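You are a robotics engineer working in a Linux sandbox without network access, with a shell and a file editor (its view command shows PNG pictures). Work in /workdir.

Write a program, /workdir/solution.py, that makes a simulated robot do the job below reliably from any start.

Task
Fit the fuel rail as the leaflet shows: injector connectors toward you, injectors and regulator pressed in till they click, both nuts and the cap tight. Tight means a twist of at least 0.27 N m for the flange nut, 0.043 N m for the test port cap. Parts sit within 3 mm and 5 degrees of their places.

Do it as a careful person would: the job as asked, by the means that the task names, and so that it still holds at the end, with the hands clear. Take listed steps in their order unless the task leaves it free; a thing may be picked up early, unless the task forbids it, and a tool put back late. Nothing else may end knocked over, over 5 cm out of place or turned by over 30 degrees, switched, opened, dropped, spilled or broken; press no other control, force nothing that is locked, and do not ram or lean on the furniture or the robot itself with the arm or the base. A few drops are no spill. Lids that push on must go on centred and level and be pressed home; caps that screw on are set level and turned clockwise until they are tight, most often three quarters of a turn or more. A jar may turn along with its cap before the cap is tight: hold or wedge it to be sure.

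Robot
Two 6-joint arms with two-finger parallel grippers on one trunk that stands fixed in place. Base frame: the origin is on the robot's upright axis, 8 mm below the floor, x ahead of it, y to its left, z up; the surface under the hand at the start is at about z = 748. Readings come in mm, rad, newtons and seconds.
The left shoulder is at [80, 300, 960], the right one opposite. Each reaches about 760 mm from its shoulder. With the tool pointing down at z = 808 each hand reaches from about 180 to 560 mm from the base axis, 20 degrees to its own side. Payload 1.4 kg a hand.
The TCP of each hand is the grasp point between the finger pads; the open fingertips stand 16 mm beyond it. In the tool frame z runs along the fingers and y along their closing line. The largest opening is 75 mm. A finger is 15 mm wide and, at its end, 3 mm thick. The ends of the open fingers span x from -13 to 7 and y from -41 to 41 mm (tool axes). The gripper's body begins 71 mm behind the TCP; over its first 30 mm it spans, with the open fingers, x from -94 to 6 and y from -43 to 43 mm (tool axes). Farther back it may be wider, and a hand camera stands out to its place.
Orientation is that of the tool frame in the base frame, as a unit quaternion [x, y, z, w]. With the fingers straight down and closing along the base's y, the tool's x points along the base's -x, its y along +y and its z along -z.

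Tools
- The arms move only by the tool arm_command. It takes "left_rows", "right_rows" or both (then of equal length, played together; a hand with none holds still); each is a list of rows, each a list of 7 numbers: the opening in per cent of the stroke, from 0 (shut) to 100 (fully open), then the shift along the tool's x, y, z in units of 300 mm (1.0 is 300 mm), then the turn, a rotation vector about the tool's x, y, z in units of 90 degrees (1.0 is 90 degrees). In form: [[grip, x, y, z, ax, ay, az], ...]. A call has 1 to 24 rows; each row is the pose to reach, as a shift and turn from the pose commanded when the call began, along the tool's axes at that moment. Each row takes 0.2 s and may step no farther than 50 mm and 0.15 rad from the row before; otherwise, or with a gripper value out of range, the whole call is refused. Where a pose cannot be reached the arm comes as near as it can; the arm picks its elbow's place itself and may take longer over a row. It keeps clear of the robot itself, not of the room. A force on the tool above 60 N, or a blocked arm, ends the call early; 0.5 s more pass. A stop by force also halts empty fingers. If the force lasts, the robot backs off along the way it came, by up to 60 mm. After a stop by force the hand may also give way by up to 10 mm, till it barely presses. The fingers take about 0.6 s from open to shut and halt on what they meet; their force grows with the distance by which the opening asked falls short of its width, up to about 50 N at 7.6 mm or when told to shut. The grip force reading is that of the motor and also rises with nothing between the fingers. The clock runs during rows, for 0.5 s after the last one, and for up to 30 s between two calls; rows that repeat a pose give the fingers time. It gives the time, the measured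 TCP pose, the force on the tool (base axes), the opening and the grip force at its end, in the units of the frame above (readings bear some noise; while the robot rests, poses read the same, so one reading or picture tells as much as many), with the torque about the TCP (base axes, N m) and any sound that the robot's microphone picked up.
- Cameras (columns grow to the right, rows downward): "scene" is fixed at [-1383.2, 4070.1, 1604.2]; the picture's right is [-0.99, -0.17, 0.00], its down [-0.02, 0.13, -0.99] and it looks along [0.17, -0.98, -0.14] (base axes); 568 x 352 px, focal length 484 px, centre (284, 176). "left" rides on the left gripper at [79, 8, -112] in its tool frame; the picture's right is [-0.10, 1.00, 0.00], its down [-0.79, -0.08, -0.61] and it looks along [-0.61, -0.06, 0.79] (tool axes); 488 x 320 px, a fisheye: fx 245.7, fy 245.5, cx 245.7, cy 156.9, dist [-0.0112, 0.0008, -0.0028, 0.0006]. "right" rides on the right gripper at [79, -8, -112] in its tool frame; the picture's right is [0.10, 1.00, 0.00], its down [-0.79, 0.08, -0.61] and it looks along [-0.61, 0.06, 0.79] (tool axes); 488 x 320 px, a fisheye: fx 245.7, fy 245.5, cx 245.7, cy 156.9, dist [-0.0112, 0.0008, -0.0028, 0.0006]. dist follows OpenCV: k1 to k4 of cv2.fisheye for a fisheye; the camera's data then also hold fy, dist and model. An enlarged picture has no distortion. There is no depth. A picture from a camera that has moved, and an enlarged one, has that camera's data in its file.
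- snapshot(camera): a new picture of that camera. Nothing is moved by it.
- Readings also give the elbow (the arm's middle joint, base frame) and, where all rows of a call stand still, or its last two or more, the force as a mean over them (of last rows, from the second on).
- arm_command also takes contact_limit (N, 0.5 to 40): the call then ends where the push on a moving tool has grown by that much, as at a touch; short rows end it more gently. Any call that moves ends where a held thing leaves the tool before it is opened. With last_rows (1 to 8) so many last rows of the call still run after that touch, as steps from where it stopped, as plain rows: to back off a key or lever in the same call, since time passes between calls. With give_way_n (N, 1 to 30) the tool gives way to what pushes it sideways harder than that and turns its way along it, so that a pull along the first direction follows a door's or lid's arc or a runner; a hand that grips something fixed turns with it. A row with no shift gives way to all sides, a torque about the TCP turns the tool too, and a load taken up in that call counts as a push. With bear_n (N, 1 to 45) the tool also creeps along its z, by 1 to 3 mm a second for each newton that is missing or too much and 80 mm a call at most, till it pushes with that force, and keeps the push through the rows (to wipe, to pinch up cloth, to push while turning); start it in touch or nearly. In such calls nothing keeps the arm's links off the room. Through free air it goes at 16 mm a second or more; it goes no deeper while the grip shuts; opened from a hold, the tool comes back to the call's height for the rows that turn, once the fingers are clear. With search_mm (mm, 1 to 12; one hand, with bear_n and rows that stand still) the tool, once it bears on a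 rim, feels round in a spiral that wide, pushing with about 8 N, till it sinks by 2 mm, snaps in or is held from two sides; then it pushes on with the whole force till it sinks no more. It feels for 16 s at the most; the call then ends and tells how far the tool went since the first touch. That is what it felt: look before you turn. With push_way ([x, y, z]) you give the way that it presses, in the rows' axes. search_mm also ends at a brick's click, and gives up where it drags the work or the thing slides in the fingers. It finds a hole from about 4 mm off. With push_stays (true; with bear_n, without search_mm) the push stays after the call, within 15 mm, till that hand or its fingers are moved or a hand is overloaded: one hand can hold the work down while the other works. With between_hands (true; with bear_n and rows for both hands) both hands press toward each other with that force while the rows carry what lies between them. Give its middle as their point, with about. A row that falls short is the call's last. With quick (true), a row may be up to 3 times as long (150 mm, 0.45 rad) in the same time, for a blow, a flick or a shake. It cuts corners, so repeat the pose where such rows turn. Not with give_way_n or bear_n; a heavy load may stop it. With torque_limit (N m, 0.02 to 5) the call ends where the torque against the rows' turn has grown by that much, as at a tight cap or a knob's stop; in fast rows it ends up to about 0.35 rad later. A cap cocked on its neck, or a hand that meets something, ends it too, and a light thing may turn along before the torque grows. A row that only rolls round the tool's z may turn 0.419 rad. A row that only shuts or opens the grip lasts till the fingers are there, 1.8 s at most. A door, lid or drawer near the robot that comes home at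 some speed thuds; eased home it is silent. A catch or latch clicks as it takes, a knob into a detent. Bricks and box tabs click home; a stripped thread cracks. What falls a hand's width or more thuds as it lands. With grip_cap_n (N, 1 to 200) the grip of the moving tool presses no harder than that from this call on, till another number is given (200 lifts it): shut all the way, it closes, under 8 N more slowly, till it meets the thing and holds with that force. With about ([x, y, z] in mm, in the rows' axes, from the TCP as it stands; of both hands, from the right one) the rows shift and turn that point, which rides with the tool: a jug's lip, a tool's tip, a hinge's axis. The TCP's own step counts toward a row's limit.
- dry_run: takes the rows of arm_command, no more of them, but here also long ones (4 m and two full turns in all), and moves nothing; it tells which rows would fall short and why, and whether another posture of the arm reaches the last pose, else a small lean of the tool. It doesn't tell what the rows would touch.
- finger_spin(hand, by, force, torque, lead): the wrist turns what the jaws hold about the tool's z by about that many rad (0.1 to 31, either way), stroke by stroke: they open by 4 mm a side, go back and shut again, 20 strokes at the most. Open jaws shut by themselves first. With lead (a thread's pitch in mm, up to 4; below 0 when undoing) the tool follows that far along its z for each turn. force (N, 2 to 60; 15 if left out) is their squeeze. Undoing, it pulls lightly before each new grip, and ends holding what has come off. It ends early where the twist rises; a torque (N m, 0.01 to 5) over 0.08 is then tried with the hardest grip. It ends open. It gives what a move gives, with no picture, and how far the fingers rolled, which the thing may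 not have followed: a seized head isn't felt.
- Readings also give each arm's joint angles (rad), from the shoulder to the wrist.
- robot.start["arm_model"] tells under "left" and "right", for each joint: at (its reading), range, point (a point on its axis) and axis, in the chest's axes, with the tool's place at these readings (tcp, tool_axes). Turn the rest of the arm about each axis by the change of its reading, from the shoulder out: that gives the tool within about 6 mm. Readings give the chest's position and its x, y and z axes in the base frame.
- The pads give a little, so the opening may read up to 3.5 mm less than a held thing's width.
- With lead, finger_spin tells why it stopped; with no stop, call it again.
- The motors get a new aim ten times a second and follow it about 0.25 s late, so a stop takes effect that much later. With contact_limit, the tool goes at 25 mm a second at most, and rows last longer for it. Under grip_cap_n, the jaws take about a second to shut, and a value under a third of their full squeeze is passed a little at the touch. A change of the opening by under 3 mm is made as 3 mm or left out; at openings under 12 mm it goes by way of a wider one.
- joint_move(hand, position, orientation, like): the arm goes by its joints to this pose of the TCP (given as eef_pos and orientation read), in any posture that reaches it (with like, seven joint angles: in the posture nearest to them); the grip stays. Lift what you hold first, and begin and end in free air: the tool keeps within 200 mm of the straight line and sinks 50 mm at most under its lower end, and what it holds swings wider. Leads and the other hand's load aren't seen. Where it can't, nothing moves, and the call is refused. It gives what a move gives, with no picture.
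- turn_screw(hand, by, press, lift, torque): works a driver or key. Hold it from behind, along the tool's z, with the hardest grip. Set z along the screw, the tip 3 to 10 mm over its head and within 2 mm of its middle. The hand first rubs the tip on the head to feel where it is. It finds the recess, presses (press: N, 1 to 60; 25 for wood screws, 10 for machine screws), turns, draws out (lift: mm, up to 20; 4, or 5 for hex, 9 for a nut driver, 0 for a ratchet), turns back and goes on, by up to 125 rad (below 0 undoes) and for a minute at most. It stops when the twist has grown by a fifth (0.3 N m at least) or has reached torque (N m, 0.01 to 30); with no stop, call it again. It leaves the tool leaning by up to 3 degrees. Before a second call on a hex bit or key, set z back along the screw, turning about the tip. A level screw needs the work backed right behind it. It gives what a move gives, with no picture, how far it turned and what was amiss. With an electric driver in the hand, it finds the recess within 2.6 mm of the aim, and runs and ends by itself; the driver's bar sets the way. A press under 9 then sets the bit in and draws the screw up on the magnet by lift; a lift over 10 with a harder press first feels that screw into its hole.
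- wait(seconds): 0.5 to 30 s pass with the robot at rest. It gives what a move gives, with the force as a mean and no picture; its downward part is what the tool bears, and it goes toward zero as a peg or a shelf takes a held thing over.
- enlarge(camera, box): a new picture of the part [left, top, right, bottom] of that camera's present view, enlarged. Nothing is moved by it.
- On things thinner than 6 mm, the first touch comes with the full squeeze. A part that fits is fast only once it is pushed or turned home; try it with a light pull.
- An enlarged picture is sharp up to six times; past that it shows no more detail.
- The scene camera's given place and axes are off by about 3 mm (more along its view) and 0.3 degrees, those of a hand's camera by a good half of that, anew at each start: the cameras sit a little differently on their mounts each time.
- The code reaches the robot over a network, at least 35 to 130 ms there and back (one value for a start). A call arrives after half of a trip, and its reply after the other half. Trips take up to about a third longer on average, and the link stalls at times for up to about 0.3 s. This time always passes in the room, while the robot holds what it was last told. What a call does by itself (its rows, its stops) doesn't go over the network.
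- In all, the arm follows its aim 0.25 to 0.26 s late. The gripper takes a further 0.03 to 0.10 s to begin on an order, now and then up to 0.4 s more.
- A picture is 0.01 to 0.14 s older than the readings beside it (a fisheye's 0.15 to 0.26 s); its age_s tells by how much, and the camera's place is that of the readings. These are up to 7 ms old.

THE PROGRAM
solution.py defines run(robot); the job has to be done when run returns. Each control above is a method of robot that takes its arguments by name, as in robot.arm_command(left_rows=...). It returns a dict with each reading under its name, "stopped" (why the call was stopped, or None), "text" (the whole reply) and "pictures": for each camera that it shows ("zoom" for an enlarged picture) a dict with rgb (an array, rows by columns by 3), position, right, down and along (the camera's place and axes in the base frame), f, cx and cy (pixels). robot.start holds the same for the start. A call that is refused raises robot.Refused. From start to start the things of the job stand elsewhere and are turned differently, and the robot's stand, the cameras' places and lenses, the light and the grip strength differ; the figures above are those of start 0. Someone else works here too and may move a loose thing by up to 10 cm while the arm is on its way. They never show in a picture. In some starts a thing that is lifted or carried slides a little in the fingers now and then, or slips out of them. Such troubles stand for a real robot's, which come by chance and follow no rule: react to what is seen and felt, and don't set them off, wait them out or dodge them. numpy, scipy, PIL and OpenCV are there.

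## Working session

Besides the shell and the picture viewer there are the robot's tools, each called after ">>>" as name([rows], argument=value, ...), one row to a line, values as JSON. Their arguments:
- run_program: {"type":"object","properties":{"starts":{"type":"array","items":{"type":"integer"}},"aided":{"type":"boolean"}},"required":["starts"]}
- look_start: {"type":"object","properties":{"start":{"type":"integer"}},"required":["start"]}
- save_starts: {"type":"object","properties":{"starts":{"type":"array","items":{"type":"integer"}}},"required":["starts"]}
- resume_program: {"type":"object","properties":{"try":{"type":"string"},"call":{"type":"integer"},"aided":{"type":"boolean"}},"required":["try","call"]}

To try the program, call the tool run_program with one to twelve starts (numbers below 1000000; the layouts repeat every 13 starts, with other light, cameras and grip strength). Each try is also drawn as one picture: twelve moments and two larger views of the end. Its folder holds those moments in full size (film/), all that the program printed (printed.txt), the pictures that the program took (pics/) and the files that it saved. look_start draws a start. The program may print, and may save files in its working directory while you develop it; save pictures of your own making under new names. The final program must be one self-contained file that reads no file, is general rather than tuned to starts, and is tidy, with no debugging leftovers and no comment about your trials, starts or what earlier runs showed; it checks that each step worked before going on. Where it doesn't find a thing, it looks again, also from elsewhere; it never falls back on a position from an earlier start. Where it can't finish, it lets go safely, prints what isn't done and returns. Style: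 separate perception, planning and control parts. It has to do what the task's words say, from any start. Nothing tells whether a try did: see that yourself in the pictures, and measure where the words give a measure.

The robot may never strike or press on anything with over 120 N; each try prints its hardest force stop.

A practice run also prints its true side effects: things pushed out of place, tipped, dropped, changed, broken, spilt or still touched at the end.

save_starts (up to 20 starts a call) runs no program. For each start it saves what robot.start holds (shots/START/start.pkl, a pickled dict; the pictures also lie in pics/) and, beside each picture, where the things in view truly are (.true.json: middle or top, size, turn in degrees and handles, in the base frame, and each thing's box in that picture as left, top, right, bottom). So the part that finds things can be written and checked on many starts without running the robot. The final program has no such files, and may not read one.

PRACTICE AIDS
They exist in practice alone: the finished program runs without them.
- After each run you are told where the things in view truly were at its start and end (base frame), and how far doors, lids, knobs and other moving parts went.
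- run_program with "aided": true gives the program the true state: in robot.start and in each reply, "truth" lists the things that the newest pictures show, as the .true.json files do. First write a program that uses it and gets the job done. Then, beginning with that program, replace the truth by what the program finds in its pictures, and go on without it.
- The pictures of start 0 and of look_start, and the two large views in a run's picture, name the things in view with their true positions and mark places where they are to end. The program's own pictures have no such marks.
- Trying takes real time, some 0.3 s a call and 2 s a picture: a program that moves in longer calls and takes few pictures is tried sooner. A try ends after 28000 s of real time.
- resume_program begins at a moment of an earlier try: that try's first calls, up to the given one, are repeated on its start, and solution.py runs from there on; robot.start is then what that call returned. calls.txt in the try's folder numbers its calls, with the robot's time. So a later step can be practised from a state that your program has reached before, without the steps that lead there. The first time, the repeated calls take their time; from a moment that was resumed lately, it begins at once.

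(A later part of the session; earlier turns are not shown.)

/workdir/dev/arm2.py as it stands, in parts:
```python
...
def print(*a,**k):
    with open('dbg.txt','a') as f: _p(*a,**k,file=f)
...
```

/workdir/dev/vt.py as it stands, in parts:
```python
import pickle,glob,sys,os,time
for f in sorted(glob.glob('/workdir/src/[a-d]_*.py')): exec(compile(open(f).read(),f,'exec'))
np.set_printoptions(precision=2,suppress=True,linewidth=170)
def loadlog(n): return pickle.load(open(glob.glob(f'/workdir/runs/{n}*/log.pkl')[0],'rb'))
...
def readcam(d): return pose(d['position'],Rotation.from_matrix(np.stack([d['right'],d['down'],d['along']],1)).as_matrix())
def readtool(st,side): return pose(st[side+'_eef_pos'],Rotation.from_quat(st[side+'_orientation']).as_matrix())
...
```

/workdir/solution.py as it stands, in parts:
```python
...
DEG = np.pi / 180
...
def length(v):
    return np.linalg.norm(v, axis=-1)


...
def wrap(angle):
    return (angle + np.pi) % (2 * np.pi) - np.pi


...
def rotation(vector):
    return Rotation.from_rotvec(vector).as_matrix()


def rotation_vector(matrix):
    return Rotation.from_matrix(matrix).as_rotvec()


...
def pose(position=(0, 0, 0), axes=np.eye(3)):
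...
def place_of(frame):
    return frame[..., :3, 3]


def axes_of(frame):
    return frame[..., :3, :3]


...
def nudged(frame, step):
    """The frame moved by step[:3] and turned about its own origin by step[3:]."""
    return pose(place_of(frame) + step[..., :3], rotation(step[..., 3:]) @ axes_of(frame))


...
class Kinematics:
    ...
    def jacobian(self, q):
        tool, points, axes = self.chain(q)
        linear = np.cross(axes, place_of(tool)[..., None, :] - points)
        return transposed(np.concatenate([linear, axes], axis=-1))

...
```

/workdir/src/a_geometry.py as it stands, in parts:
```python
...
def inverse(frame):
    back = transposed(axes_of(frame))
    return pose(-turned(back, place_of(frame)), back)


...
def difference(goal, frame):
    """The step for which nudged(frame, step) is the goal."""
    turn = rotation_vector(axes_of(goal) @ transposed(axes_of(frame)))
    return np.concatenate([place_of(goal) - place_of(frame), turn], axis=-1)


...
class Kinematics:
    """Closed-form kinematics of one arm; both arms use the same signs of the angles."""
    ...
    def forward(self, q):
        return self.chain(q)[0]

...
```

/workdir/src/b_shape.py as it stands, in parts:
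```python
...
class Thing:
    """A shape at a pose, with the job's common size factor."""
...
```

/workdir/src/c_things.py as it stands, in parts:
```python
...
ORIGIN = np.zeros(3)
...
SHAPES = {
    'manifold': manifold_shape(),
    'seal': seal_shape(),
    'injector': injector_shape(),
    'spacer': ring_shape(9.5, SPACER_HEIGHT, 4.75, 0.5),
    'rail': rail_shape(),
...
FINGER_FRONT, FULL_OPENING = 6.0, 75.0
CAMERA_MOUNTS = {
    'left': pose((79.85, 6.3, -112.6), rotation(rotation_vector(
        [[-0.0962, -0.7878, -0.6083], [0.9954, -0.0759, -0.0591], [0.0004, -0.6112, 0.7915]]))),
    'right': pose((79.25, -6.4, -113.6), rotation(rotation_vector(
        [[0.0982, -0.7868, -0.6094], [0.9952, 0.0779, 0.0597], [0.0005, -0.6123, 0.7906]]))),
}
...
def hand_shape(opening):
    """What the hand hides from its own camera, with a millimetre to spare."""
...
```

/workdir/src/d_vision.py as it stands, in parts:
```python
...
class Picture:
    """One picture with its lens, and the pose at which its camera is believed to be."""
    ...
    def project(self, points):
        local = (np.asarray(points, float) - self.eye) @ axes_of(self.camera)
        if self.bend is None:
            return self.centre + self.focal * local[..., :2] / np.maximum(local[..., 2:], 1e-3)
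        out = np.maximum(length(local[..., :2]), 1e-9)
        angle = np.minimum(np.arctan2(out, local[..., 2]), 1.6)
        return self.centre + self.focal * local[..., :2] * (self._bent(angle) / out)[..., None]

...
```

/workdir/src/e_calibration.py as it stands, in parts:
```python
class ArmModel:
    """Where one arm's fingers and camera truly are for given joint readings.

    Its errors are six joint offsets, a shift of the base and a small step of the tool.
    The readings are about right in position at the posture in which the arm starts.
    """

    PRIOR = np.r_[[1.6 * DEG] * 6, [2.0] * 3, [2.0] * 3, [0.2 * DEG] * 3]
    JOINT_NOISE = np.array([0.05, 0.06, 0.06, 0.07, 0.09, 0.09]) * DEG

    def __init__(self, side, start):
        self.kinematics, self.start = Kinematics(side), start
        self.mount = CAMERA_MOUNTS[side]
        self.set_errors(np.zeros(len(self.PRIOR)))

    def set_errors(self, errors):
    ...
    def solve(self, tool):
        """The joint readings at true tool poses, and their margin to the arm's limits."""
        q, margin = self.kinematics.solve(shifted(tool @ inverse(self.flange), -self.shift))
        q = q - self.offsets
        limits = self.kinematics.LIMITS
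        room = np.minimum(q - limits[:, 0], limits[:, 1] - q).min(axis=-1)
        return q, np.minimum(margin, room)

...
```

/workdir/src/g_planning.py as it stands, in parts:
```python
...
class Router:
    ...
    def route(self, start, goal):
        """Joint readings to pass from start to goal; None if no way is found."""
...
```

View /workdir/pics/o1.png

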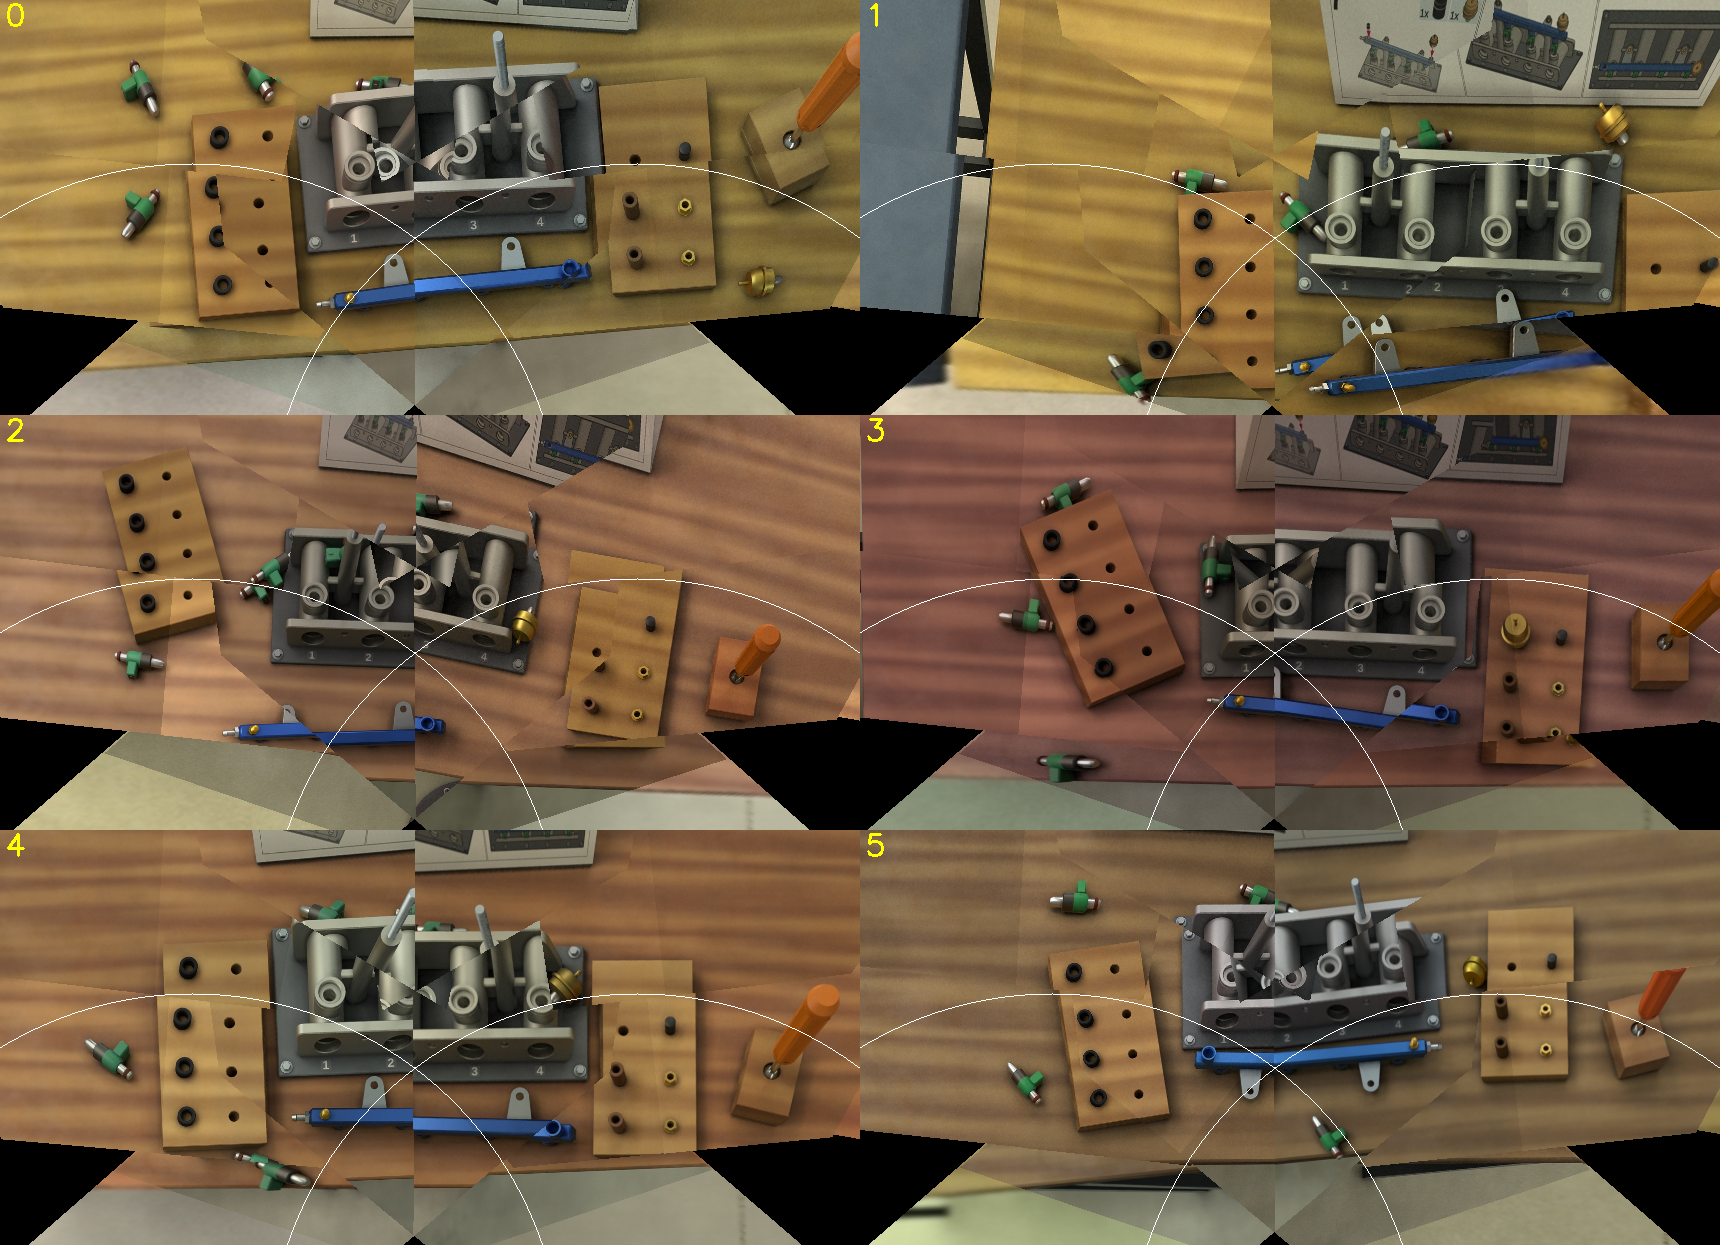

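View /workdir/pics/o2.png

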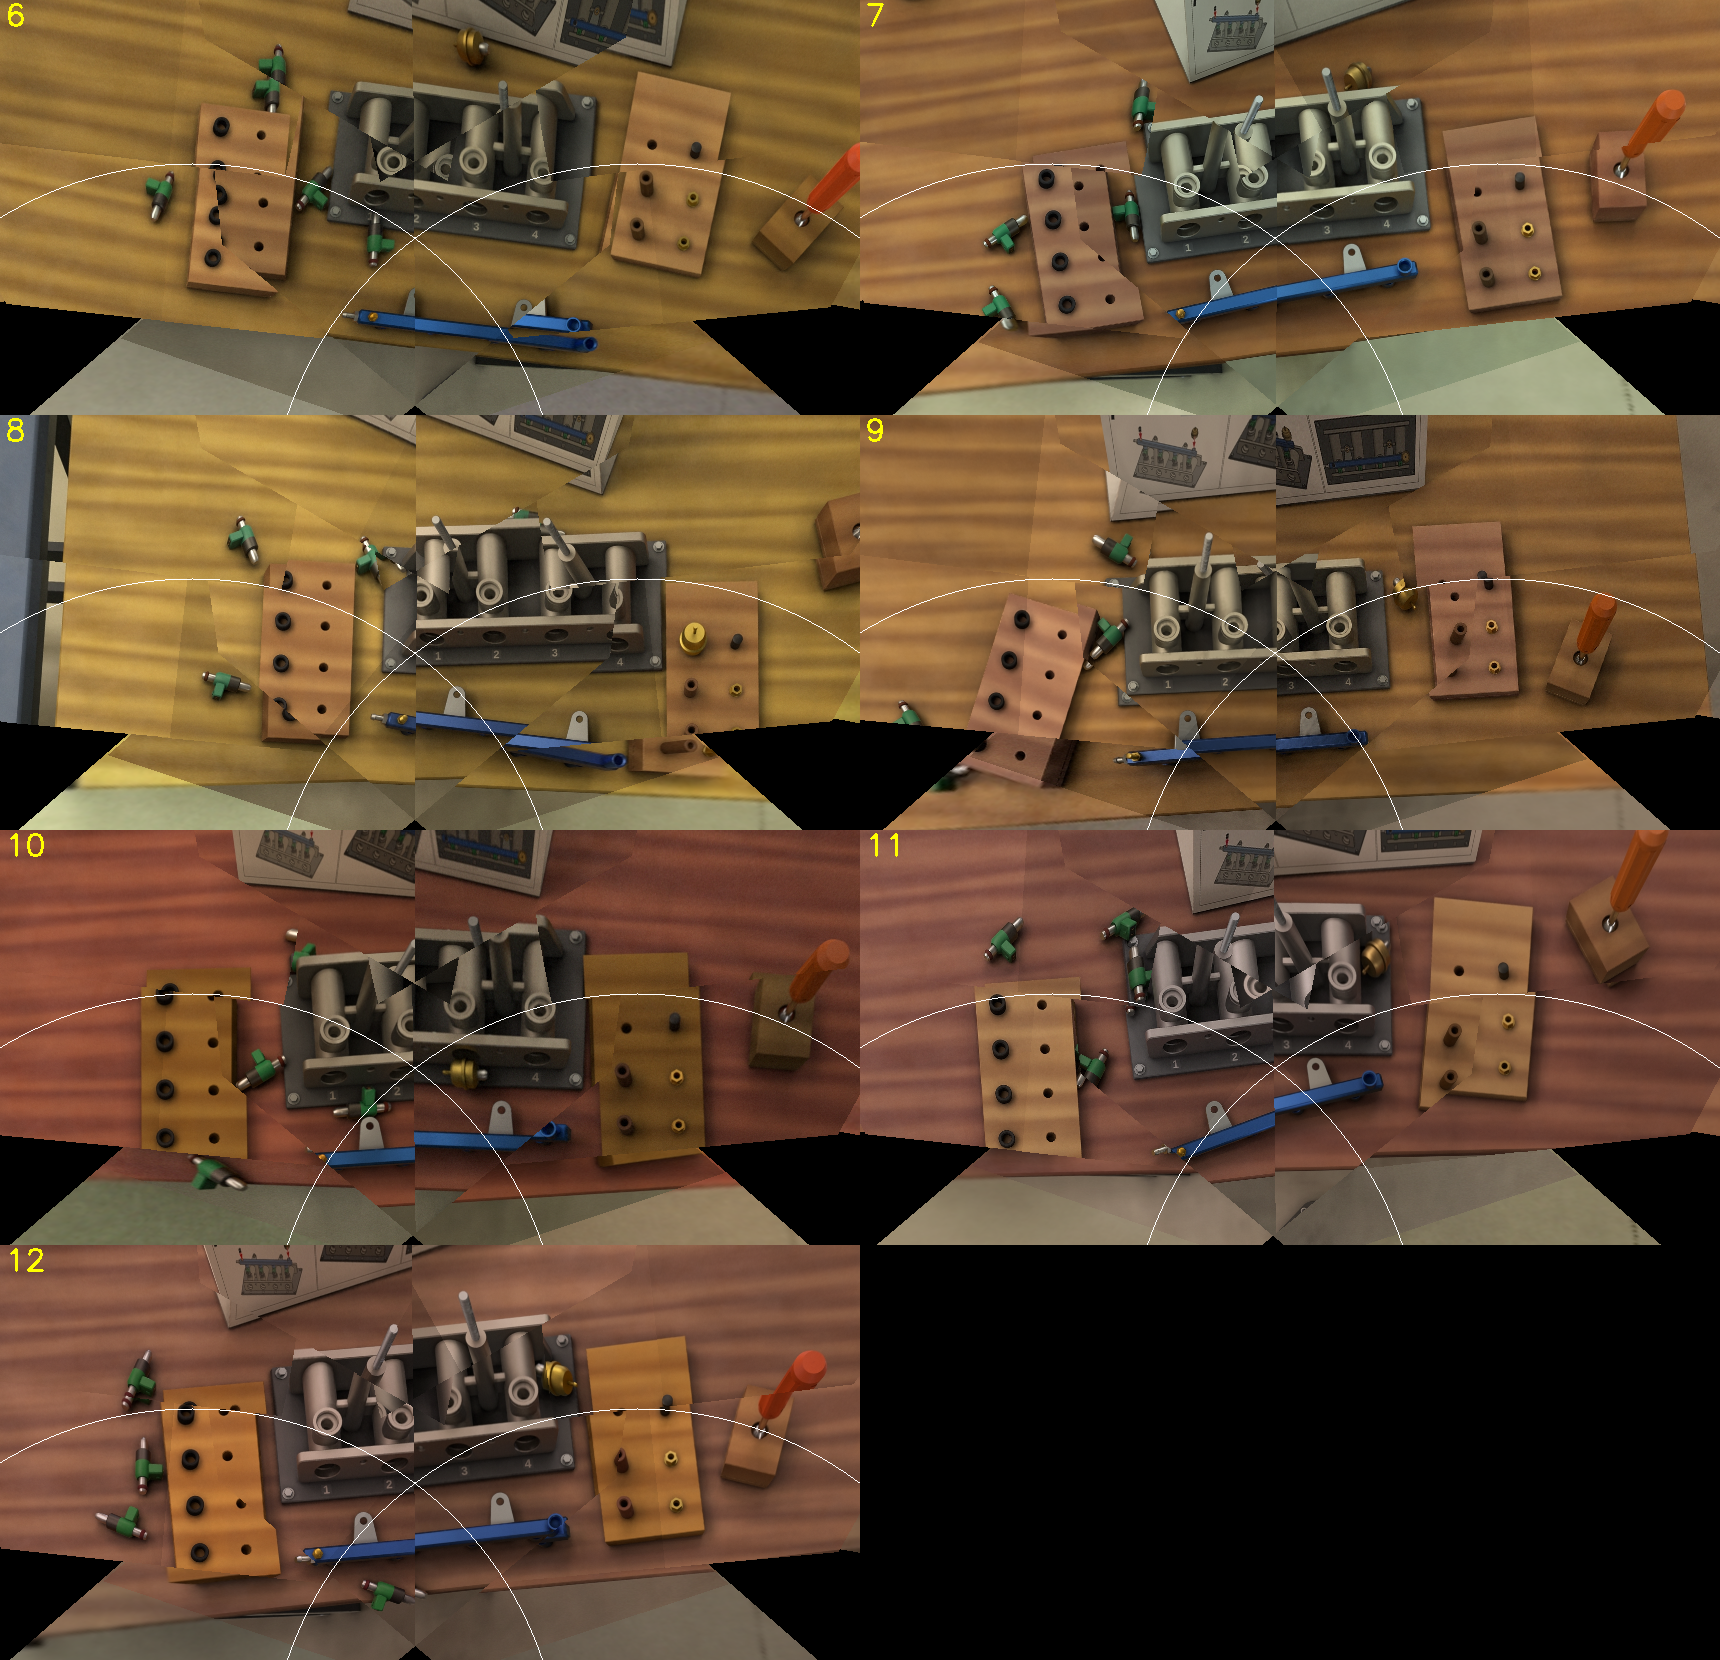

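```bash
cd /workdir && cat dev/lag.py && python3 dev/lag.py 2>&1 | tail -40; python3 - <<'E'
exec(open('/workdir/dev/vt.py').read())
L=loadlog('011'); e=[x for x in L if x['kind']=='move'][5]
print({k:v for k,v in e.items() if k not in('truth','cmd')})
s=pickle.load(open('/workdir/shots/0/start.pkl','rb')); print({k:v for k,v in s.items() if k not in('pictures','arm_model','text','truth')}); print({k:{a:b for a,b in v.items() if a!='rgb'} for k,v in s['pictures'].items()})
E
```

```text
exec(open('/workdir/dev/vt.py').read())
L=[e for e in loadlog('013') if e['kind']=='move']
def cq(e,side):
    qj=np.array(e[side+'_joint angles']); sg=1 if side=='left' else -1
    return np.array([-sg*qj[0],qj[1],qj[3]-np.pi/2,qj[4],sg*(qj[5]-np.pi/2),-sg*qj[6]])
for side in('left','right'):
    k=Kinematics(side); E=[e for e in L if e['side']==side]; R=[]
    for a,b in zip(E[:-1],E[1:]):
        if side+'_mean force' not in b: continue
        qc=k.solve(b['cmd'])[0]; qm=k.solve(readtool(b,side))[0]; d=qc-k.solve(a['cmd'])[0]
        tau=k.jacobian(qm).T@np.r_[np.array(b[side+'_mean force'])/1000,b[side+'_wrist_torque']]
        R.append(np.r_[(qc-qm)/DEG,d/DEG,tau,(qm-cq(b,side))/DEG,qm])
    R=np.array(R); print(side,len(R),'q noise',R[:,18:24].std(0))
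    for j in range(6):
        up=R[:,6+j]>2; dn=R[:,6+j]<-2
        c=np.polyfit(R[:,j],R[:,12+j],1)
        print(j,'up %.2f+-%.2f  dn %.2f+-%.2f'%(R[up,j].mean(),R[up,j].std(),R[dn,j].mean(),R[dn,j].std()),' tau=%.3f*lag+%.3f rms %.3f'%(*c,np.std(R[:,12+j]-np.polyval(c,R[:,j]))), ' tau up %.2f dn %.2f'%(R[up,12+j].mean(),R[dn,12+j].mean()))
    print(np.c_[R[:22,:6],R[:22,6:12].round()])
 [  -0.08    0.25   -0.02   -0.53   -0.62    0.35   21.     10.      9.    -23.    -41.     33.  ]
 [  -0.11    0.03    0.26    0.12    0.5    -0.68  -13.     20.    -73.    101.     39.    -16.  ]
 [   0.03   -0.1     0.53   -0.82    0.6     0.58   -5.      9.     15.    -25.     10.     35.  ]
 [   0.11   -0.02   -0.     -0.42   -0.47   -0.6     9.      0.     13.    -23.    -13.    -36.  ]
 [   0.13    0.     -0.15   -0.61   -0.48    0.38    3.     -7.     30.    -31.     -3.      1.  ]
 [  -0.01    0.6    -0.66    0.79    0.35   -0.4    -6.     15.     -8.      1.     16.    -27.  ]
 [   0.17    0.61   -0.57    0.01   -0.87    0.87    7.      8.      1.     -4.    -25.     53.  ]
 [   0.06    0.5    -0.59    0.62    0.49   -0.5   -19.      6.     -1.      5.     29.    -86.  ]
 [  -0.06    0.26    0.09   -0.29   -0.58    0.57   16.      1.     17.    -22.    -10.     14.  ]
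 [  -0.05    0.11    0.     -0.36   -0.46    0.48   -1.      4.      7.     -9.     -9.     89.  ]
 [  -0.05    0.03    0.32   -0.42    0.24   -0.85    3.      4.      5.     -7.      1.   -103.  ]]
right 31 q noise [0.05 0.06 0.06 0.08 0.06 0.07]
0 up 0.12+-0.07  dn -0.04+-0.19  tau=-0.429*lag+0.003 rms 0.199  tau up -0.09 dn 0.06
1 up 0.22+-0.53  dn -0.33+-0.21  tau=0.071*lag+-0.036 rms 0.319  tau up -0.06 dn 0.01
2 up 0.23+-0.19  dn -0.29+-0.59  tau=-0.764*lag+0.141 rms 0.777  tau up -0.40 dn 1.11
3 up 0.72+-0.55  dn -0.48+-0.30  tau=0.515*lag+0.279 rms 0.506  tau up 0.80 dn -0.05
4 up 0.61+-0.24  dn -0.65+-0.15  tau=0.026*lag+-0.017 rms 0.107  tau up -0.01 dn -0.02
5 up 0.75+-0.13  dn -0.60+-0.19  tau=-0.106*lag+0.009 rms 0.075  tau up -0.07 dn 0.08
[[  -0.03   -0.18    0.46   -0.21    0.61    0.52   -1.      2.      6.     -6.      9.     30.  ]
 [   0.14   -0.02   -0.02   -0.63   -0.7    -0.56    9.     -3.     25.    -32.    -11.    -20.  ]
 [   0.12    0.12    0.28   -1.36   -0.48    0.53    3.     -4.     26.    -34.     -5.      1.  ]
 [  -0.23    0.15   -0.22    0.75    0.56   -0.71   -8.      9.     -3.      3.     15.    -29.  ]
 [   0.06    0.16   -0.19   -0.     -0.69    0.75   11.      8.      4.     -5.    -20.     60.  ]
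 [  -0.05    0.08    0.35   -0.45    0.78   -0.71  -17.      7.      9.    -14.     27.    -84.  ]
 [   0.16   -0.45    0.21   -0.31   -0.65   -0.25    8.     -5.      9.     -9.    -11.     -3.  ]
 [   0.04   -0.05    0.13   -0.22   -0.79   -0.39   20.     19.      5.     -8.    -24.     -0.  ]
 [  -0.11   -0.24    0.34   -1.07    0.78    0.7   -24.    -15.     41.    -64.     31.     41.  ]
 [   0.03    0.35   -0.16    0.22   -0.97    1.     20.     19.     -5.      1.    -39.     38.  ]
 [   0.27    0.24   -0.15    0.42    0.53   -0.19  -49.     12.    -58.     75.     54.    -69.  ]
 [   0.02   -0.21    0.68   -0.6     0.64    0.78   -6.      8.     12.    -16.      8.     25.  ]
 [   0.32   -0.42    0.28   -0.41   -0.6    -0.48    8.     -8.     27.    -31.     -7.    -21.  ]
 [  -0.17   -0.54    0.44   -0.86    0.07   -0.29   -0.     -5.     27.    -34.      0.     -0.  ]
 [  -0.14   -0.04   -0.14    0.55    0.82   -0.79   -3.     16.     -7.      4.     10.    -27.  ]
 [   0.12    0.23    0.16   -0.48   -0.63    0.65    7.      6.      9.    -13.    -17.     55.  ]
 [  -0.02    0.11   -0.08   -0.21    0.49   -0.42   -2.      8.      1.     -4.     11.    -71.  ]
 [   0.15   -0.39    0.07   -0.36   -0.45    0.67   -1.     -3.     19.    -20.    -10.     98.  ]
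 [   0.07   -0.06    0.26   -0.45    0.37   -0.56    4.     12.     -4.     -1.      1.   -111.  ]
 [  -0.08    0.1     0.1    -0.52    0.66    0.6    -8.      8.      5.     -7.      5.    104.  ]
 [   0.16   -0.63    0.26   -0.53   -0.52   -0.65   16.    -17.     46.    -60.    -22.    -29.  ]
 [  -0.16    0.22   -0.18    0.34    0.55   -0.84  -29.     27.    -78.     99.     42.    -43.  ]]
{'kind': 'move', 'side': 'left', 'tag': 'full', 'stopped': None, 'text': "t: 6.6\nleft_eef_pos: [523.8, 78.7, 907.9]\nleft_orientation: [0.18, 0.932, -0.052, 0.309]\nleft_force: [-3.6, 2.0, -0.4]\nleft_wrist_torque: [0.02, -0.03, 0.04]\nleft_width: 0.0\nleft_grip_force: 38.7\nleft_joint angles: [0.461, 0.562, 0.0, 1.475, 0.471, 1.632, 0.059]\nleft_elbow: [204.0, 229.2, 1183.0]\nright_eef_pos: [400.0, -301.1, 884.6]\nright_orientation: [-0.006, 1.0, -0.005, 0.004]\nright_force: [0.3, -0.2, 0.6]\nright_wrist_torque: [0.02, 0.0, 0.0]\nright_width: 74.9\nright_grip_force: 0.0\nright_joint angles: [0.002, 0.471, 0.0, 1.621, 1.042, 1.58, -0.01]\nright_elbow: [200.0, -300.0, 1195.0]\nleft joints allow a turn about the tool's z of: [2.094, -1.92]\nchest position: [0.1, -0.0, 960.2]\nchest axes: [[1.0, 0.0, 0.0], [0.0, 1.0, 0.0], [0.0, 0.0, 1.0]]", 't': 6.6, 'left_eef_pos': [523.8, 78.7, 907.9], 'left_orientation': [0.18, 0.932, -0.052, 0.309], 'left_force': [-3.6, 2.0, -0.4], 'left_wrist_torque': [0.02, -0.03, 0.04], 'left_width': 0.0, 'left_grip_force': 38.7, 'left_joint angles': [0.461, 0.562, 0.0, 1.475, 0.471, 1.632, 0.059], 'left_elbow': [204.0, 229.2, 1183.0], 'right_eef_pos': [400.0, -301.1, 884.6], 'right_orientation': [-0.006, 1.0, -0.005, 0.004], 'right_force': [0.3, -0.2, 0.6], 'right_wrist_torque': [0.02, 0.0, 0.0], 'right_width': 74.9, 'right_grip_force': 0.0, 'right_joint angles':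 [0.002, 0.471, 0.0, 1.621, 1.042, 1.58, -0.01], 'right_elbow': [200.0, -300.0, 1195.0], "left joints allow a turn about the tool's z of": [2.094, -1.92], 'chest position': [0.1, -0.0, 960.2], 'chest axes': [[1.0, 0.0, 0.0], [0.0, 1.0, 0.0], [0.0, 0.0, 1.0]]}
{'stopped': None, 't': 0.0, 'left_eef_pos': [400.2, 302.2, 885.0], 'left_orientation': [0.003, 1.0, 0.004, 0.004], 'left_force': [-1.0, 0.8, 0.2], 'left_wrist_torque': [0.0, 0.0, -0.03], 'left_width': 74.9, 'left_grip_force': 0.1, 'left_joint angles': [-0.002, 0.469, 0.0, 1.62, 1.042, 1.58, -0.007], 'left_elbow': [200.0, 300.1, 1195.0], 'right_eef_pos': [399.9, -301.3, 884.6], 'right_orientation': [-0.006, 1.0, -0.004, 0.004], 'right_force': [-0.5, -0.4, -0.3], 'right_wrist_torque': [-0.02, -0.03, -0.01], 'right_width': 74.9, 'right_grip_force': 0.0, 'right_joint angles': [0.002, 0.471, 0.0, 1.621, 1.042, 1.58, -0.01], 'right_elbow': [200.0, -300.0, 1195.0], 'chest position': [0.1, -0.0, 960.2], 'chest axes': [[1.0, 0.0, 0.0], [0.0, 1.0, 0.0], [0.0, 0.0, 1.0]]}
{'scene': {'position': array([-1383.2,  4070.1,  1604.2]), 'right': array([-0.99, -0.17,  0.  ]), 'down': array([-0.02,  0.13, -0.99]), 'along': array([ 0.17, -0.98, -0.14]), 'f': 483.6, 'cx': 284.0, 'cy': 176.0, 'age_s': 0.13}, 'right': {'position': array([ 319.9, -307.7,  997.5]), 'right': array([-0.11,  0.99, -0.01]), 'down': array([0.78, 0.09, 0.62]), 'along': array([ 0.61,  0.06, -0.79]), 'f': 245.7, 'cx': 245.7, 'cy': 156.9, 'fy': 245.5, 'dist': array([-0.01,  0.  , -0.  ,  0.  ]), 'model': 'fisheye', 'age_s': 0.175}, 'left': {'position': array([319.4, 307.9, 997. ]), 'right': array([0.1 , 0.99, 0.01]), 'down': array([ 0.78, -0.09,  0.62]), 'along': array([ 0.62, -0.06, -0.79]), 'f': 245.7, 'cx': 245.7, 'cy': 156.9, 'fy': 245.5, 'dist': array([-0.01,  0.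  , -0.  ,  0.  ]), 'model': 'fisheye', 'age_s': 0.207}}
```

```bash
cd /workdir && python3 - <<'E'
exec(open('/workdir/dev/vt.py').read())
np.set_printoptions(precision=4)
L=loadlog('013')
def cq(e,side):
    qj=np.array(e[side+'_joint angles']); sg=1 if side=='left' else -1
    return np.array([-sg*qj[0],qj[1],qj[3]-np.pi/2,qj[4],sg*(qj[5]-np.pi/2),-sg*qj[6]])
for side in('left','right'):
    k=Kinematics(side); E=[e for e in L if e['side']==side and e['kind']=='move' and side+'_mean force' in e]
    D=np.array([difference(k.forward(cq(e,side)),readtool(e,side)) for e in E])*[1,1,1,57.3,57.3,57.3]; print(side,D.mean(0),D.std(0))
    P=[e for e in L if e['side']==side and e['kind']=='pic']
    for nm,f in(('joint',lambda e:k.forward(cq(e['state'],side))),('pose',lambda e:readtool(e['state'],side))):
        M=np.array([inverse(f(e))@readcam(e['pic']) for e in P]); D=difference(M,M[0])*[1,1,1,57.3,57.3,57.3]; print(' cam vs',nm,D.std(0))
print({a:b for a,b in P[0]['pic'].items() if a!='rgb'})
E
cat runs/013*/calls.txt | head -20; ls runs/013*
```

```text
left [-0.0731  0.01   -0.0315  0.0067  0.0197 -0.0056] [0.2602 0.2677 0.2686 0.0583 0.0621 0.0606]
 cam vs joint [0.254  0.2463 0.258  0.0597 0.0579 0.0718]
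 cam vs pose [0.2099 0.2908 0.1647 0.0527 0.0486 0.0823]
right [-0.1305 -0.0061 -0.1107  0.0009  0.0087 -0.0082] [0.2197 0.1799 0.2615 0.0543 0.0729 0.05  ]
 cam vs joint [0.3058 0.3585 0.2575 0.0599 0.0976 0.1257]
 cam vs pose [0.2238 0.3536 0.2063 0.0634 0.0828 0.1198]
{'position': array([ 390.1, -191.3, 1077.7]), 'right': array([0.8258, 0.5469, 0.1375]), 'down': array([ 0.4717, -0.8036,  0.363 ]), 'along': array([ 0.309 , -0.2349, -0.9215]), 'f': 974.5, 'cx': 242.5, 'cy': 582.9, 'age_s': 0.184}
1 1.6 s arm_command
2 3.3 s arm_command
3 3.4 s enlarge
4 3.5 s enlarge
5 3.6 s enlarge
6 5.1 s arm_command
7 6.8 s arm_command
8 6.9 s enlarge
9 7.0 s enlarge
10 7.1 s enlarge
11 8.1 s arm_command
12 9.4 s arm_command
13 9.5 s enlarge
14 9.6 s enlarge
15 9.7 s enlarge
16 11.1 s arm_command
17 12.9 s arm_command
18 12.9 s enlarge
19 13.0 s enlarge
20 13.1 s enlarge
calls.txt
dbg.txt
film
film.png
log.pkl
pics
printed.txt
solution.py
```

```bash
cd /workdir && python3 - <<'E'
exec(open('/workdir/dev/vt.py').read())
for n in sorted(map(int,os.listdir('shots')))[:20:2]:
    s=pickle.load(open(f'/workdir/shots/{n}/start.pkl','rb'))
    print(n,*[difference(inverse(readtool(s,a))@readcam(s['pictures'][a]),CAMERA_MOUNTS[a])*[1,1,1,57.3,57.3,57.3] for a in('left','right')],s['pictures']['left']['f'],s['pictures']['left']['cx'], s['left_eef_pos'])
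E
ls runs/013*/pics | head -8; cat runs/013*/pics/$(ls runs/013*/pics | grep json | head -1); cat runs/013*/printed.txt | head -30
```

```text
0 [ 0.09 -0.18  0.   -0.02 -0.09  0.02] [-0.08  0.05  0.11  0.07  0.07 -0.03] 245.7 245.7 [400.2, 302.2, 885.0]
2 [ 0.32 -0.42 -0.21 -0.08 -0.11  0.1 ] [-0.08 -0.22  0.2  -0.01 -0.08 -0.01] 245.7 245.7 [240.3, 484.9, 1010.8]
4 [-0.08  0.09 -0.15 -0.    0.    0.  ] [-0.02 -0.03 -0.39 -0.03  0.11 -0.01] 245.7 245.7 [246.6, 115.6, 1033.2]
6 [ 0.03 -0.16 -0.2   0.04 -0.15 -0.04] [-0.18  0.06  0.11  0.   -0.03 -0.08] 245.7 245.7 [268.3, 455.8, 1027.0]
8 [-0.46  0.3  -0.13 -0.03  0.03  0.02] [ 0.05 -0.18  0.04 -0.18 -0.01 -0.08] 245.7 245.7 [308.3, 301.1, 1019.3]
10 [ 0.   -0.04 -0.34 -0.08 -0.01  0.14] [-0.28  0.12 -0.22 -0.02  0.13 -0.  ] 245.7 245.7 [291.2, 166.4, 1019.7]
12 [ 0.13 -0.03  0.11  0.1  -0.11  0.05] [ 0.02  0.22 -0.22  0.16  0.07  0.05] 245.7 245.7 [239.5, 484.7, 1021.8]
14 [ 0.46 -0.07  0.06  0.06 -0.21  0.08] [ 0.14 -0.02 -0.22 -0.   -0.14  0.09] 245.7 245.7 [308.7, 298.7, 1021.6]
26 [-0.   -0.14  0.01 -0.03 -0.11  0.03] [-0.18  0.15  0.01  0.07  0.06 -0.06] 245.7 245.7 [400.3, 301.1, 885.0]
1000 [ 0.16  0.04  0.06 -0.14 -0.12  0.1 ] [ 0.1  -0.21 -0.37 -0.03  0.1   0.01] 245.7 245.7 [240.1, 484.1, 1021.7]
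000_left.json
000_left.png
000_right.json
000_right.png
000_scene.json
000_scene.png
003_zoom.json
003_zoom.png
{"position": [319.4, 307.9, 997.0], "right": [0.1025, 0.9947, 0.0089], "down": [0.7814, -0.086, 0.618], "along": [0.6155, -0.0564, -0.7861], "f": 245.7, "cx": 245.7, "cy": 156.9, "fy": 245.5, "dist": [-0.0112, 0.0008, -0.0028, 0.0006], "model": "fisheye", "age_s": 0.207}
```

```bash
cd /workdir && python3 - <<'E'
import re
s=open('src/c_things.py').read()
i=s.index('CAMERA_MOUNTS = {'); j=s.index('}\n',i)+2
open('dev/mounts.py','w').write(s[i:j])
open('src/c_things.py','w').write(s[:i]+s[j:])
s=open('dev/vt.py').read()
s=s.replace("[a-d]_*.py')): exec(compile(open(f).read(),f,'exec'))","[a-z]_*.py')): exec(compile(open(f).read(),f,'exec'))\nexec(open('/workdir/dev/mounts.py').read())")
open('dev/vt.py','w').write(s)
s=open('src/e_calibration.py').read()
s=s.replace('''    def __init__(self, side, start):
        self.kinematics, self.start = Kinematics(side), start
        self.mount = CAMERA_MOUNTS[side]
''','''    def __init__(self, kinematics, start, mount):
        self.kinematics, self.start, self.mount = kinematics, start, mount
''').replace("[2.0] * 3, [2.0] * 3, [0.2 * DEG] * 3]","[6.0] * 3, [2.0] * 3, [0.2 * DEG] * 3]")
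open('src/e_calibration.py','w').write(s)
E
cat > src/h_control.py <<'E'
# =============================================================================
# Control
# =============================================================================

class Setback(Exception):
    """A step didn't work; the job looks again and tries once more."""


def eased(total):
    """Progress from 0 to 1 after each row, for a way of total full-speed rows."""
    count = 1
    while True:
        rows = np.arange(count)
        speeds = np.minimum(np.minimum(0.45 * (rows + 1), 0.1 * 2.0 ** np.minimum(rows[::-1], 5)), 1)
        if speeds.sum() >= total:
            return np.cumsum(speeds) / speeds.sum()
        count += 1


class Arm:
    """Moves one arm to true poses in spite of its soft joints and their friction.

    Each joint trails its command by a dead band, on the side given by its last motion,
    and by a bias that is learnt whenever the arm comes to rest in free air.
    """

    DEAD_BAND = np.array([0.05, 0.24, 0.24, 0.55, 0.53, 0.53]) * DEG
    STIFFNESS = np.array([320.0, 320.0, 320.0, 40.0, 40.0, 40.0]) * 1000    # N mm per rad
    READING_NOISE = np.r_[[0.0005] * 6, [0.15] * 3, [0.0008] * 3]

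    def __init__(self, robot, side):
        self.robot, self.side, self.kinematics = robot, side, Kinematics(side)
        self.lens = robot.start['pictures'][side]
        self._read(robot.start)
        camera = pose(self.lens['position'], rotation(rotation_vector(
            np.column_stack([self.lens[axis] for axis in ('right', 'down', 'along')]))))
        self.model = ArmModel(self.kinematics, self.q, inverse(self.kinematics.forward(self.q)) @ camera)
        self.asked = FULL_OPENING
        self._restart()

    def _restart(self):
        self.intended = self.command = self.q
        self.way, self.bias, self.deflection = np.zeros((3, 6))

    def _read(self, reply):
        side, sign = self.side, self.kinematics.sign
        angles = reply[side + '_joint angles']
        q = np.array([-sign * angles[0], angles[1], angles[3] - np.pi / 2, angles[4],
                      sign * (angles[5] - np.pi / 2), -sign * angles[6]])
        read = pose(reply[side + '_eef_pos'], Rotation.from_quat(reply[side + '_orientation']).as_matrix())
        system = np.vstack([np.eye(6), self.kinematics.jacobian(q)]) / self.READING_NOISE[:, None]
        misses = np.r_[np.zeros(6), difference(read, self.kinematics.forward(q))] / self.READING_NOISE
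        self.q = q + np.linalg.lstsq(system, misses, rcond=None)[0]
        self.width, self.text = reply[side + '_width'], reply['text']
        self.force = np.array(reply.get(side + '_mean force', reply[side + '_force']))
        self.torque = np.array(reply[side + '_wrist_torque'])

    @property
    def tool(self):
        return self.model.tool(self.q)

    @property
    def intended_tool(self):
        return self.model.tool(self.intended)

    def play(self, path, openings=None, deflections=None, **options):
        """Runs through rows of joint readings, with the fingers' openings and the joints' preloads."""
        openings = np.broadcast_to(self.asked if openings is None else openings, len(path))
        deflections = np.broadcast_to(0.0 if deflections is None else deflections, np.shape(path))
        commands = []
        for q, deflection in zip(path, deflections):
            self.way = np.clip(self.way + (q - self.intended) / (0.03 * DEG), -1, 1)
            self.intended, self.deflection = q, deflection
            commands.append(q + self.bias + self.way * self.DEAD_BAND + deflection)
        heard = ''
        for first in range(0, len(path), 24):
            chunk = np.array(commands[first:first + 24])
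            steps = inverse(self.kinematics.forward(self.command)) @ self.kinematics.forward(chunk)
            rows = np.column_stack([100 * openings[first:first + 24] / FULL_OPENING, place_of(steps) / 300,
                                    rotation_vector(axes_of(steps)) / (np.pi / 2)])
            reply = self.robot.arm_command(**{self.side + '_rows': rows.tolist()}, **options)
            self._read(reply)
            self.command, self.asked, heard = chunk[-1], openings[first + len(chunk) - 1], heard + self.text
            if reply['stopped'] or 'out of reach' in self.text:
                self._restart()
                raise Setback(f'the {self.side} arm was stopped: {reply["stopped"] or "out of reach"}')
        self.text = heard

    def rest(self):
        """Takes the place at which the arm has come to rest in free air as the intended one."""
        self.intended = self.q
        self.bias = self.command - self.q - self.way * self.DEAD_BAND

    def _paced(self, path, pace):
        """Rows along a finely sampled path, of at most pace mm or its equal in turning."""
        steps = difference(*(self.kinematics.forward(part) for part in (path[1:], path[:-1])))
        cost = np.maximum(length(steps[:, :3]), 340 * length(steps[:, 3:])) / pace
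        progress = np.r_[0, np.cumsum(cost + 1e-9)]
        marks = eased(progress[-1]) * progress[-1]
        return np.column_stack([np.interp(marks, progress, joint) for joint in path.T])

    def travel(self, route, opening=None, pace=35.0):
        """Goes by the joints through free air."""
        legs = [self._paced(np.linspace(a, b, 30), pace) for a, b in zip([self.intended, *route], route)]
        self.play(np.vstack(legs + [route[-1]]), opening)
        self.rest()

    def line(self, goal, pace=8.0, point=ORIGIN):
        """Rows that take a point of the tool on a straight line to where it is at the goal pose."""
        start = self.intended_tool @ pose(point)
        steps = np.linspace(0, 1, 16)[:, None] * difference(goal @ pose(point), start)
        return self.rows(nudged(start, steps) @ pose(-point), pace)

    def rows(self, tools, pace):
        path, margin = self.model.solve(tools)
        if margin[1:].min() < 0.012:
            raise Setback(f'the {self.side} arm cannot reach there')
        return self._paced(path, pace)

    def glide(self, goal, opening=None, pace=8.0, point=ORIGIN):
        """Goes on a straight line through free air."""
        rows = self.line(goal, pace, point)
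        self.play(np.vstack([rows, rows[-1]]), opening)
        self.rest()

    def settle(self, goal, point=ORIGIN, tolerance=0.45):
        """Goes to the goal and corrects until the point of the tool is there."""
        for _ in range(5):
            miss = difference(goal @ pose(point), self.tool @ pose(point))
            if length(miss[:3]) < tolerance and length(miss[3:]) < 0.5 * DEG:
                break
            self.glide(goal, point=point)

    def grip(self, opening, **options):
        self.play([self.intended] * 3, opening, self.deflection, **options)

    def blank_picture(self, data):
        return Picture(data, self.model.camera(self.q), Thing('hand', hand_shape(round(self.width)), self.tool))

    def look(self, points=None, margin=6.0):
        """A picture of all that the camera sees, or one enlarged on the points with a margin in mm."""
        if points is None:
            return self.blank_picture(self.robot.snapshot(camera=self.side)['pictures'][self.side])
        view = self.blank_picture(self.lens)
        pixels = np.clip(view.project(points), 0, view.size)
        low, high = pixels.min(axis=0), pixels.max(axis=0)
        half = (high - low) / 2 + margin * view.focal / length(points - view.eye).min()
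        half = np.minimum(np.maximum(half.max(), 38), view.size / 2)
        middle = np.clip((low + high) / 2, half, view.size - half)
        box = [int(round(value)) for value in (*(middle - half), *(middle + half))]
        return self.blank_picture(self.robot.enlarge(camera=self.side, box=box)['pictures']['zoom'])
E
cat > dev/wrap.py <<'E'


# ---- development wrapper ----
import pickle, io, time, traceback, base64, zlib
np.set_printoptions(precision=2, suppress=True, linewidth=170)
U6 = np.array([1, 1, 1, 57.3, 57.3, 57.3])
_print = print
LOG, NOTES, CALLS = [], [], [0]
def dbg(*a):
    with open('dbg.txt', 'a') as f: _print(f'[{CALLS[0]}]', *a, file=f)
def print(*a):
    dbg(*a); _print(*a)
def _slim(r):
    o = {k: v for k, v in r.items() if k not in ('pictures',)}
    if r.get('pictures'): o['pictures'] = {k: {a: b for a, b in v.items() if a != 'rgb'} for k, v in r['pictures'].items()}
    return o
class Recorder:
    def __init__(s, robot):
        s.robot, s.start, s.Refused, s.truth = robot, robot.start, robot.Refused, robot.start.get('truth')
        LOG.append(dict(call=CALLS[0], name='start', reply=_slim(robot.start)))
    def __getattr__(s, name):
        def call(**kw):
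            t = time.time()
            r = getattr(s.robot, name)(**kw)
            CALLS[0] += 1
            if r.get('truth'): s.truth = r['truth']
            for v in r.get('pictures', {}).values(): v['call'] = CALLS[0]
            LOG.append(dict(call=CALLS[0], name=name, kw=kw, reply=_slim(r), wall=time.time() - t))
            x = [l for l in r['text'].split('\n') if l and not re.match(r'(t:|left_|right_|chest|left joints|right joints)', l)]
            if name not in ('snapshot', 'enlarge') and (x or r.get('stopped')): dbg('TEXT', r.get('stopped'), x)
            return r
        return call
class _P(pickle.Pickler):
    def persistent_id(s, o):
        if isinstance(o, Recorder) or type(o).__name__ == 'Recorder': return 'robot'
        if isinstance(o, type) and globals().get(o.__name__) is o: return 'c:' + o.__name__
        if isinstance(o, Shape):
            for k, v in SHAPES.items():
                if v is o: return 's:' + k
        if isinstance(o, np.ndarray) and o.dtype == np.uint8 and o.size > 20000: return 'z:%d,%d' % o.shape[:2]
class _U(pickle.Unpickler):
    robot = None
    def persistent_load(s, k):
        if k == 'robot': return s.robot
        if k[0] == 'z': return np.zeros((*map(int, k[2:].split(',')), 3), np.uint8)
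        return globals()[k[2:]] if k[0] == 'c' else SHAPES[k[2:]]
def dumps(o):
    b = io.BytesIO(); _P(b).dump(o); return b.getvalue()
def loads(b, robot=None):
    u = _U(io.BytesIO(b)); u.robot = robot; return u.load()
def note(tag, **kw):
    NOTES.append(dumps(dict(tag=tag, call=CALLS[0], **kw)))
def checkpoint(job, label=''):
    open(f'state_{CALLS[0]}.pkl', 'wb').write(dumps(job)); dbg('CHECKPOINT', CALLS[0], label, 'cpu %.0f' % time.process_time())
_pic_init = Picture.__init__
def _pic(s, data, camera, hand):
    _pic_init(s, data, camera, hand); s.call = data.get('call')
Picture.__init__ = _pic
Picture.__getstate__ = lambda s: {k: ({} if k in ('_smooth', '_fields') else v) for k, v in s.__dict__.items() if k != 'unhidden'}
STATE = None
_run = run
def run(robot):
    t = time.time()
    if STATE: CALLS[0] = STATE[0]
    rec = Recorder(robot)
    try:
        if 'experiment' in globals(): experiment(rec, loads(zlib.decompress(base64.b64decode(STATE[1])), rec) if STATE else None)
        elif STATE: loads(zlib.decompress(base64.b64decode(STATE[1])), rec).run()
        else: _run(rec)
    except Exception:
        print(traceback.format_exc()[-1500:])
    dbg('wall %.0f cpu %.0f calls wall %.0f' % (time.time() - t, time.process_time(), sum(e.get('wall', 0) for e in LOG)))
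    pickle.dump((LOG, NOTES), open('log.pkl', 'wb'))
E
cat > dev/build.py <<'E'
"""build.py [final] [exp=dev/x.py] [state=RUN:CALL]"""
import sys,glob,re,base64,zlib
a=dict((x.split('=')+[1])[:2] for x in sys.argv[1:])
parts=[open(f).read().strip('\n') for f in sorted(glob.glob('/workdir/src/[a-z]_*.py'))]
s='\n\n\n'.join(parts)+'\n'
if 'final' in a:
    s=''.join(l for l in s.splitlines(True) if not l.rstrip().endswith('#dev'))
else:
    if 'def run(' not in s: s+='def run(robot): pass\n'
    s+=open('/workdir/dev/wrap.py').read()
    if 'exp' in a: s+=open(a['exp']).read()
    if 'state' in a:
        r,c=a['state'].split(':'); b=open(glob.glob(f'/workdir/runs/{r}*/state_{c}.pkl')[0],'rb').read()
        s+=f'\nSTATE=({c},{base64.b64encode(zlib.compress(b))!r})\n'
compile(s,'solution.py','exec'); open('/workdir/solution.py','w').write(s); print(len(s.splitlines()),'lines')
E
python3 - <<'E'
s=open('/workdir/dev/vt.py').read()
s+='''
def run(robot): pass
_p0=print
exec(open('/workdir/dev/wrap.py').read())
print=_p0
def dbg(*a): print(*a)
def checkpoint(*a): pass
class Run:
    def __init__(s,n):
        s.dir=glob.glob(f'/workdir/runs/{n}*')[0]; s.log,N=pickle.load(open(s.dir+'/log.pkl','rb')); s.notes=[loads(b) for b in N]; s.by={e['call']:e for e in s.log}
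    def rgb(s,call,cam='*'): return cv2.imread(glob.glob(f'{s.dir}/pics/{call:03d}_{cam}.png')[0])[...,::-1].copy()
    def fill(s,p):
        if getattr(p,'call',None) is not None: p.rgb=s.rgb(p.call)
        return p
    def tagged(s,tag): return [n for n in s.notes if n['tag']==tag]
    def state(s,c=None):
        C=sorted(int(re.findall(r'state_(\\d+)',f)[0]) for f in glob.glob(s.dir+'/state_*'))
        return loads(open(f'{s.dir}/state_{C[-1] if c is None else c}.pkl','rb').read())
    def truth(s,upto=10**9):
        T=[]
        for e in s.log:
            if e['call']>upto: break
            for t in e['reply'].get('truth') or []:
                T=[u for u in T if not(u['name']==t['name'] and length(np.subtract(u['centre'],t['centre']))<8)]+[t]
        return T
'''
open('/workdir/dev/vt.py','w').write(s)
E
```

```text
(no output)
```

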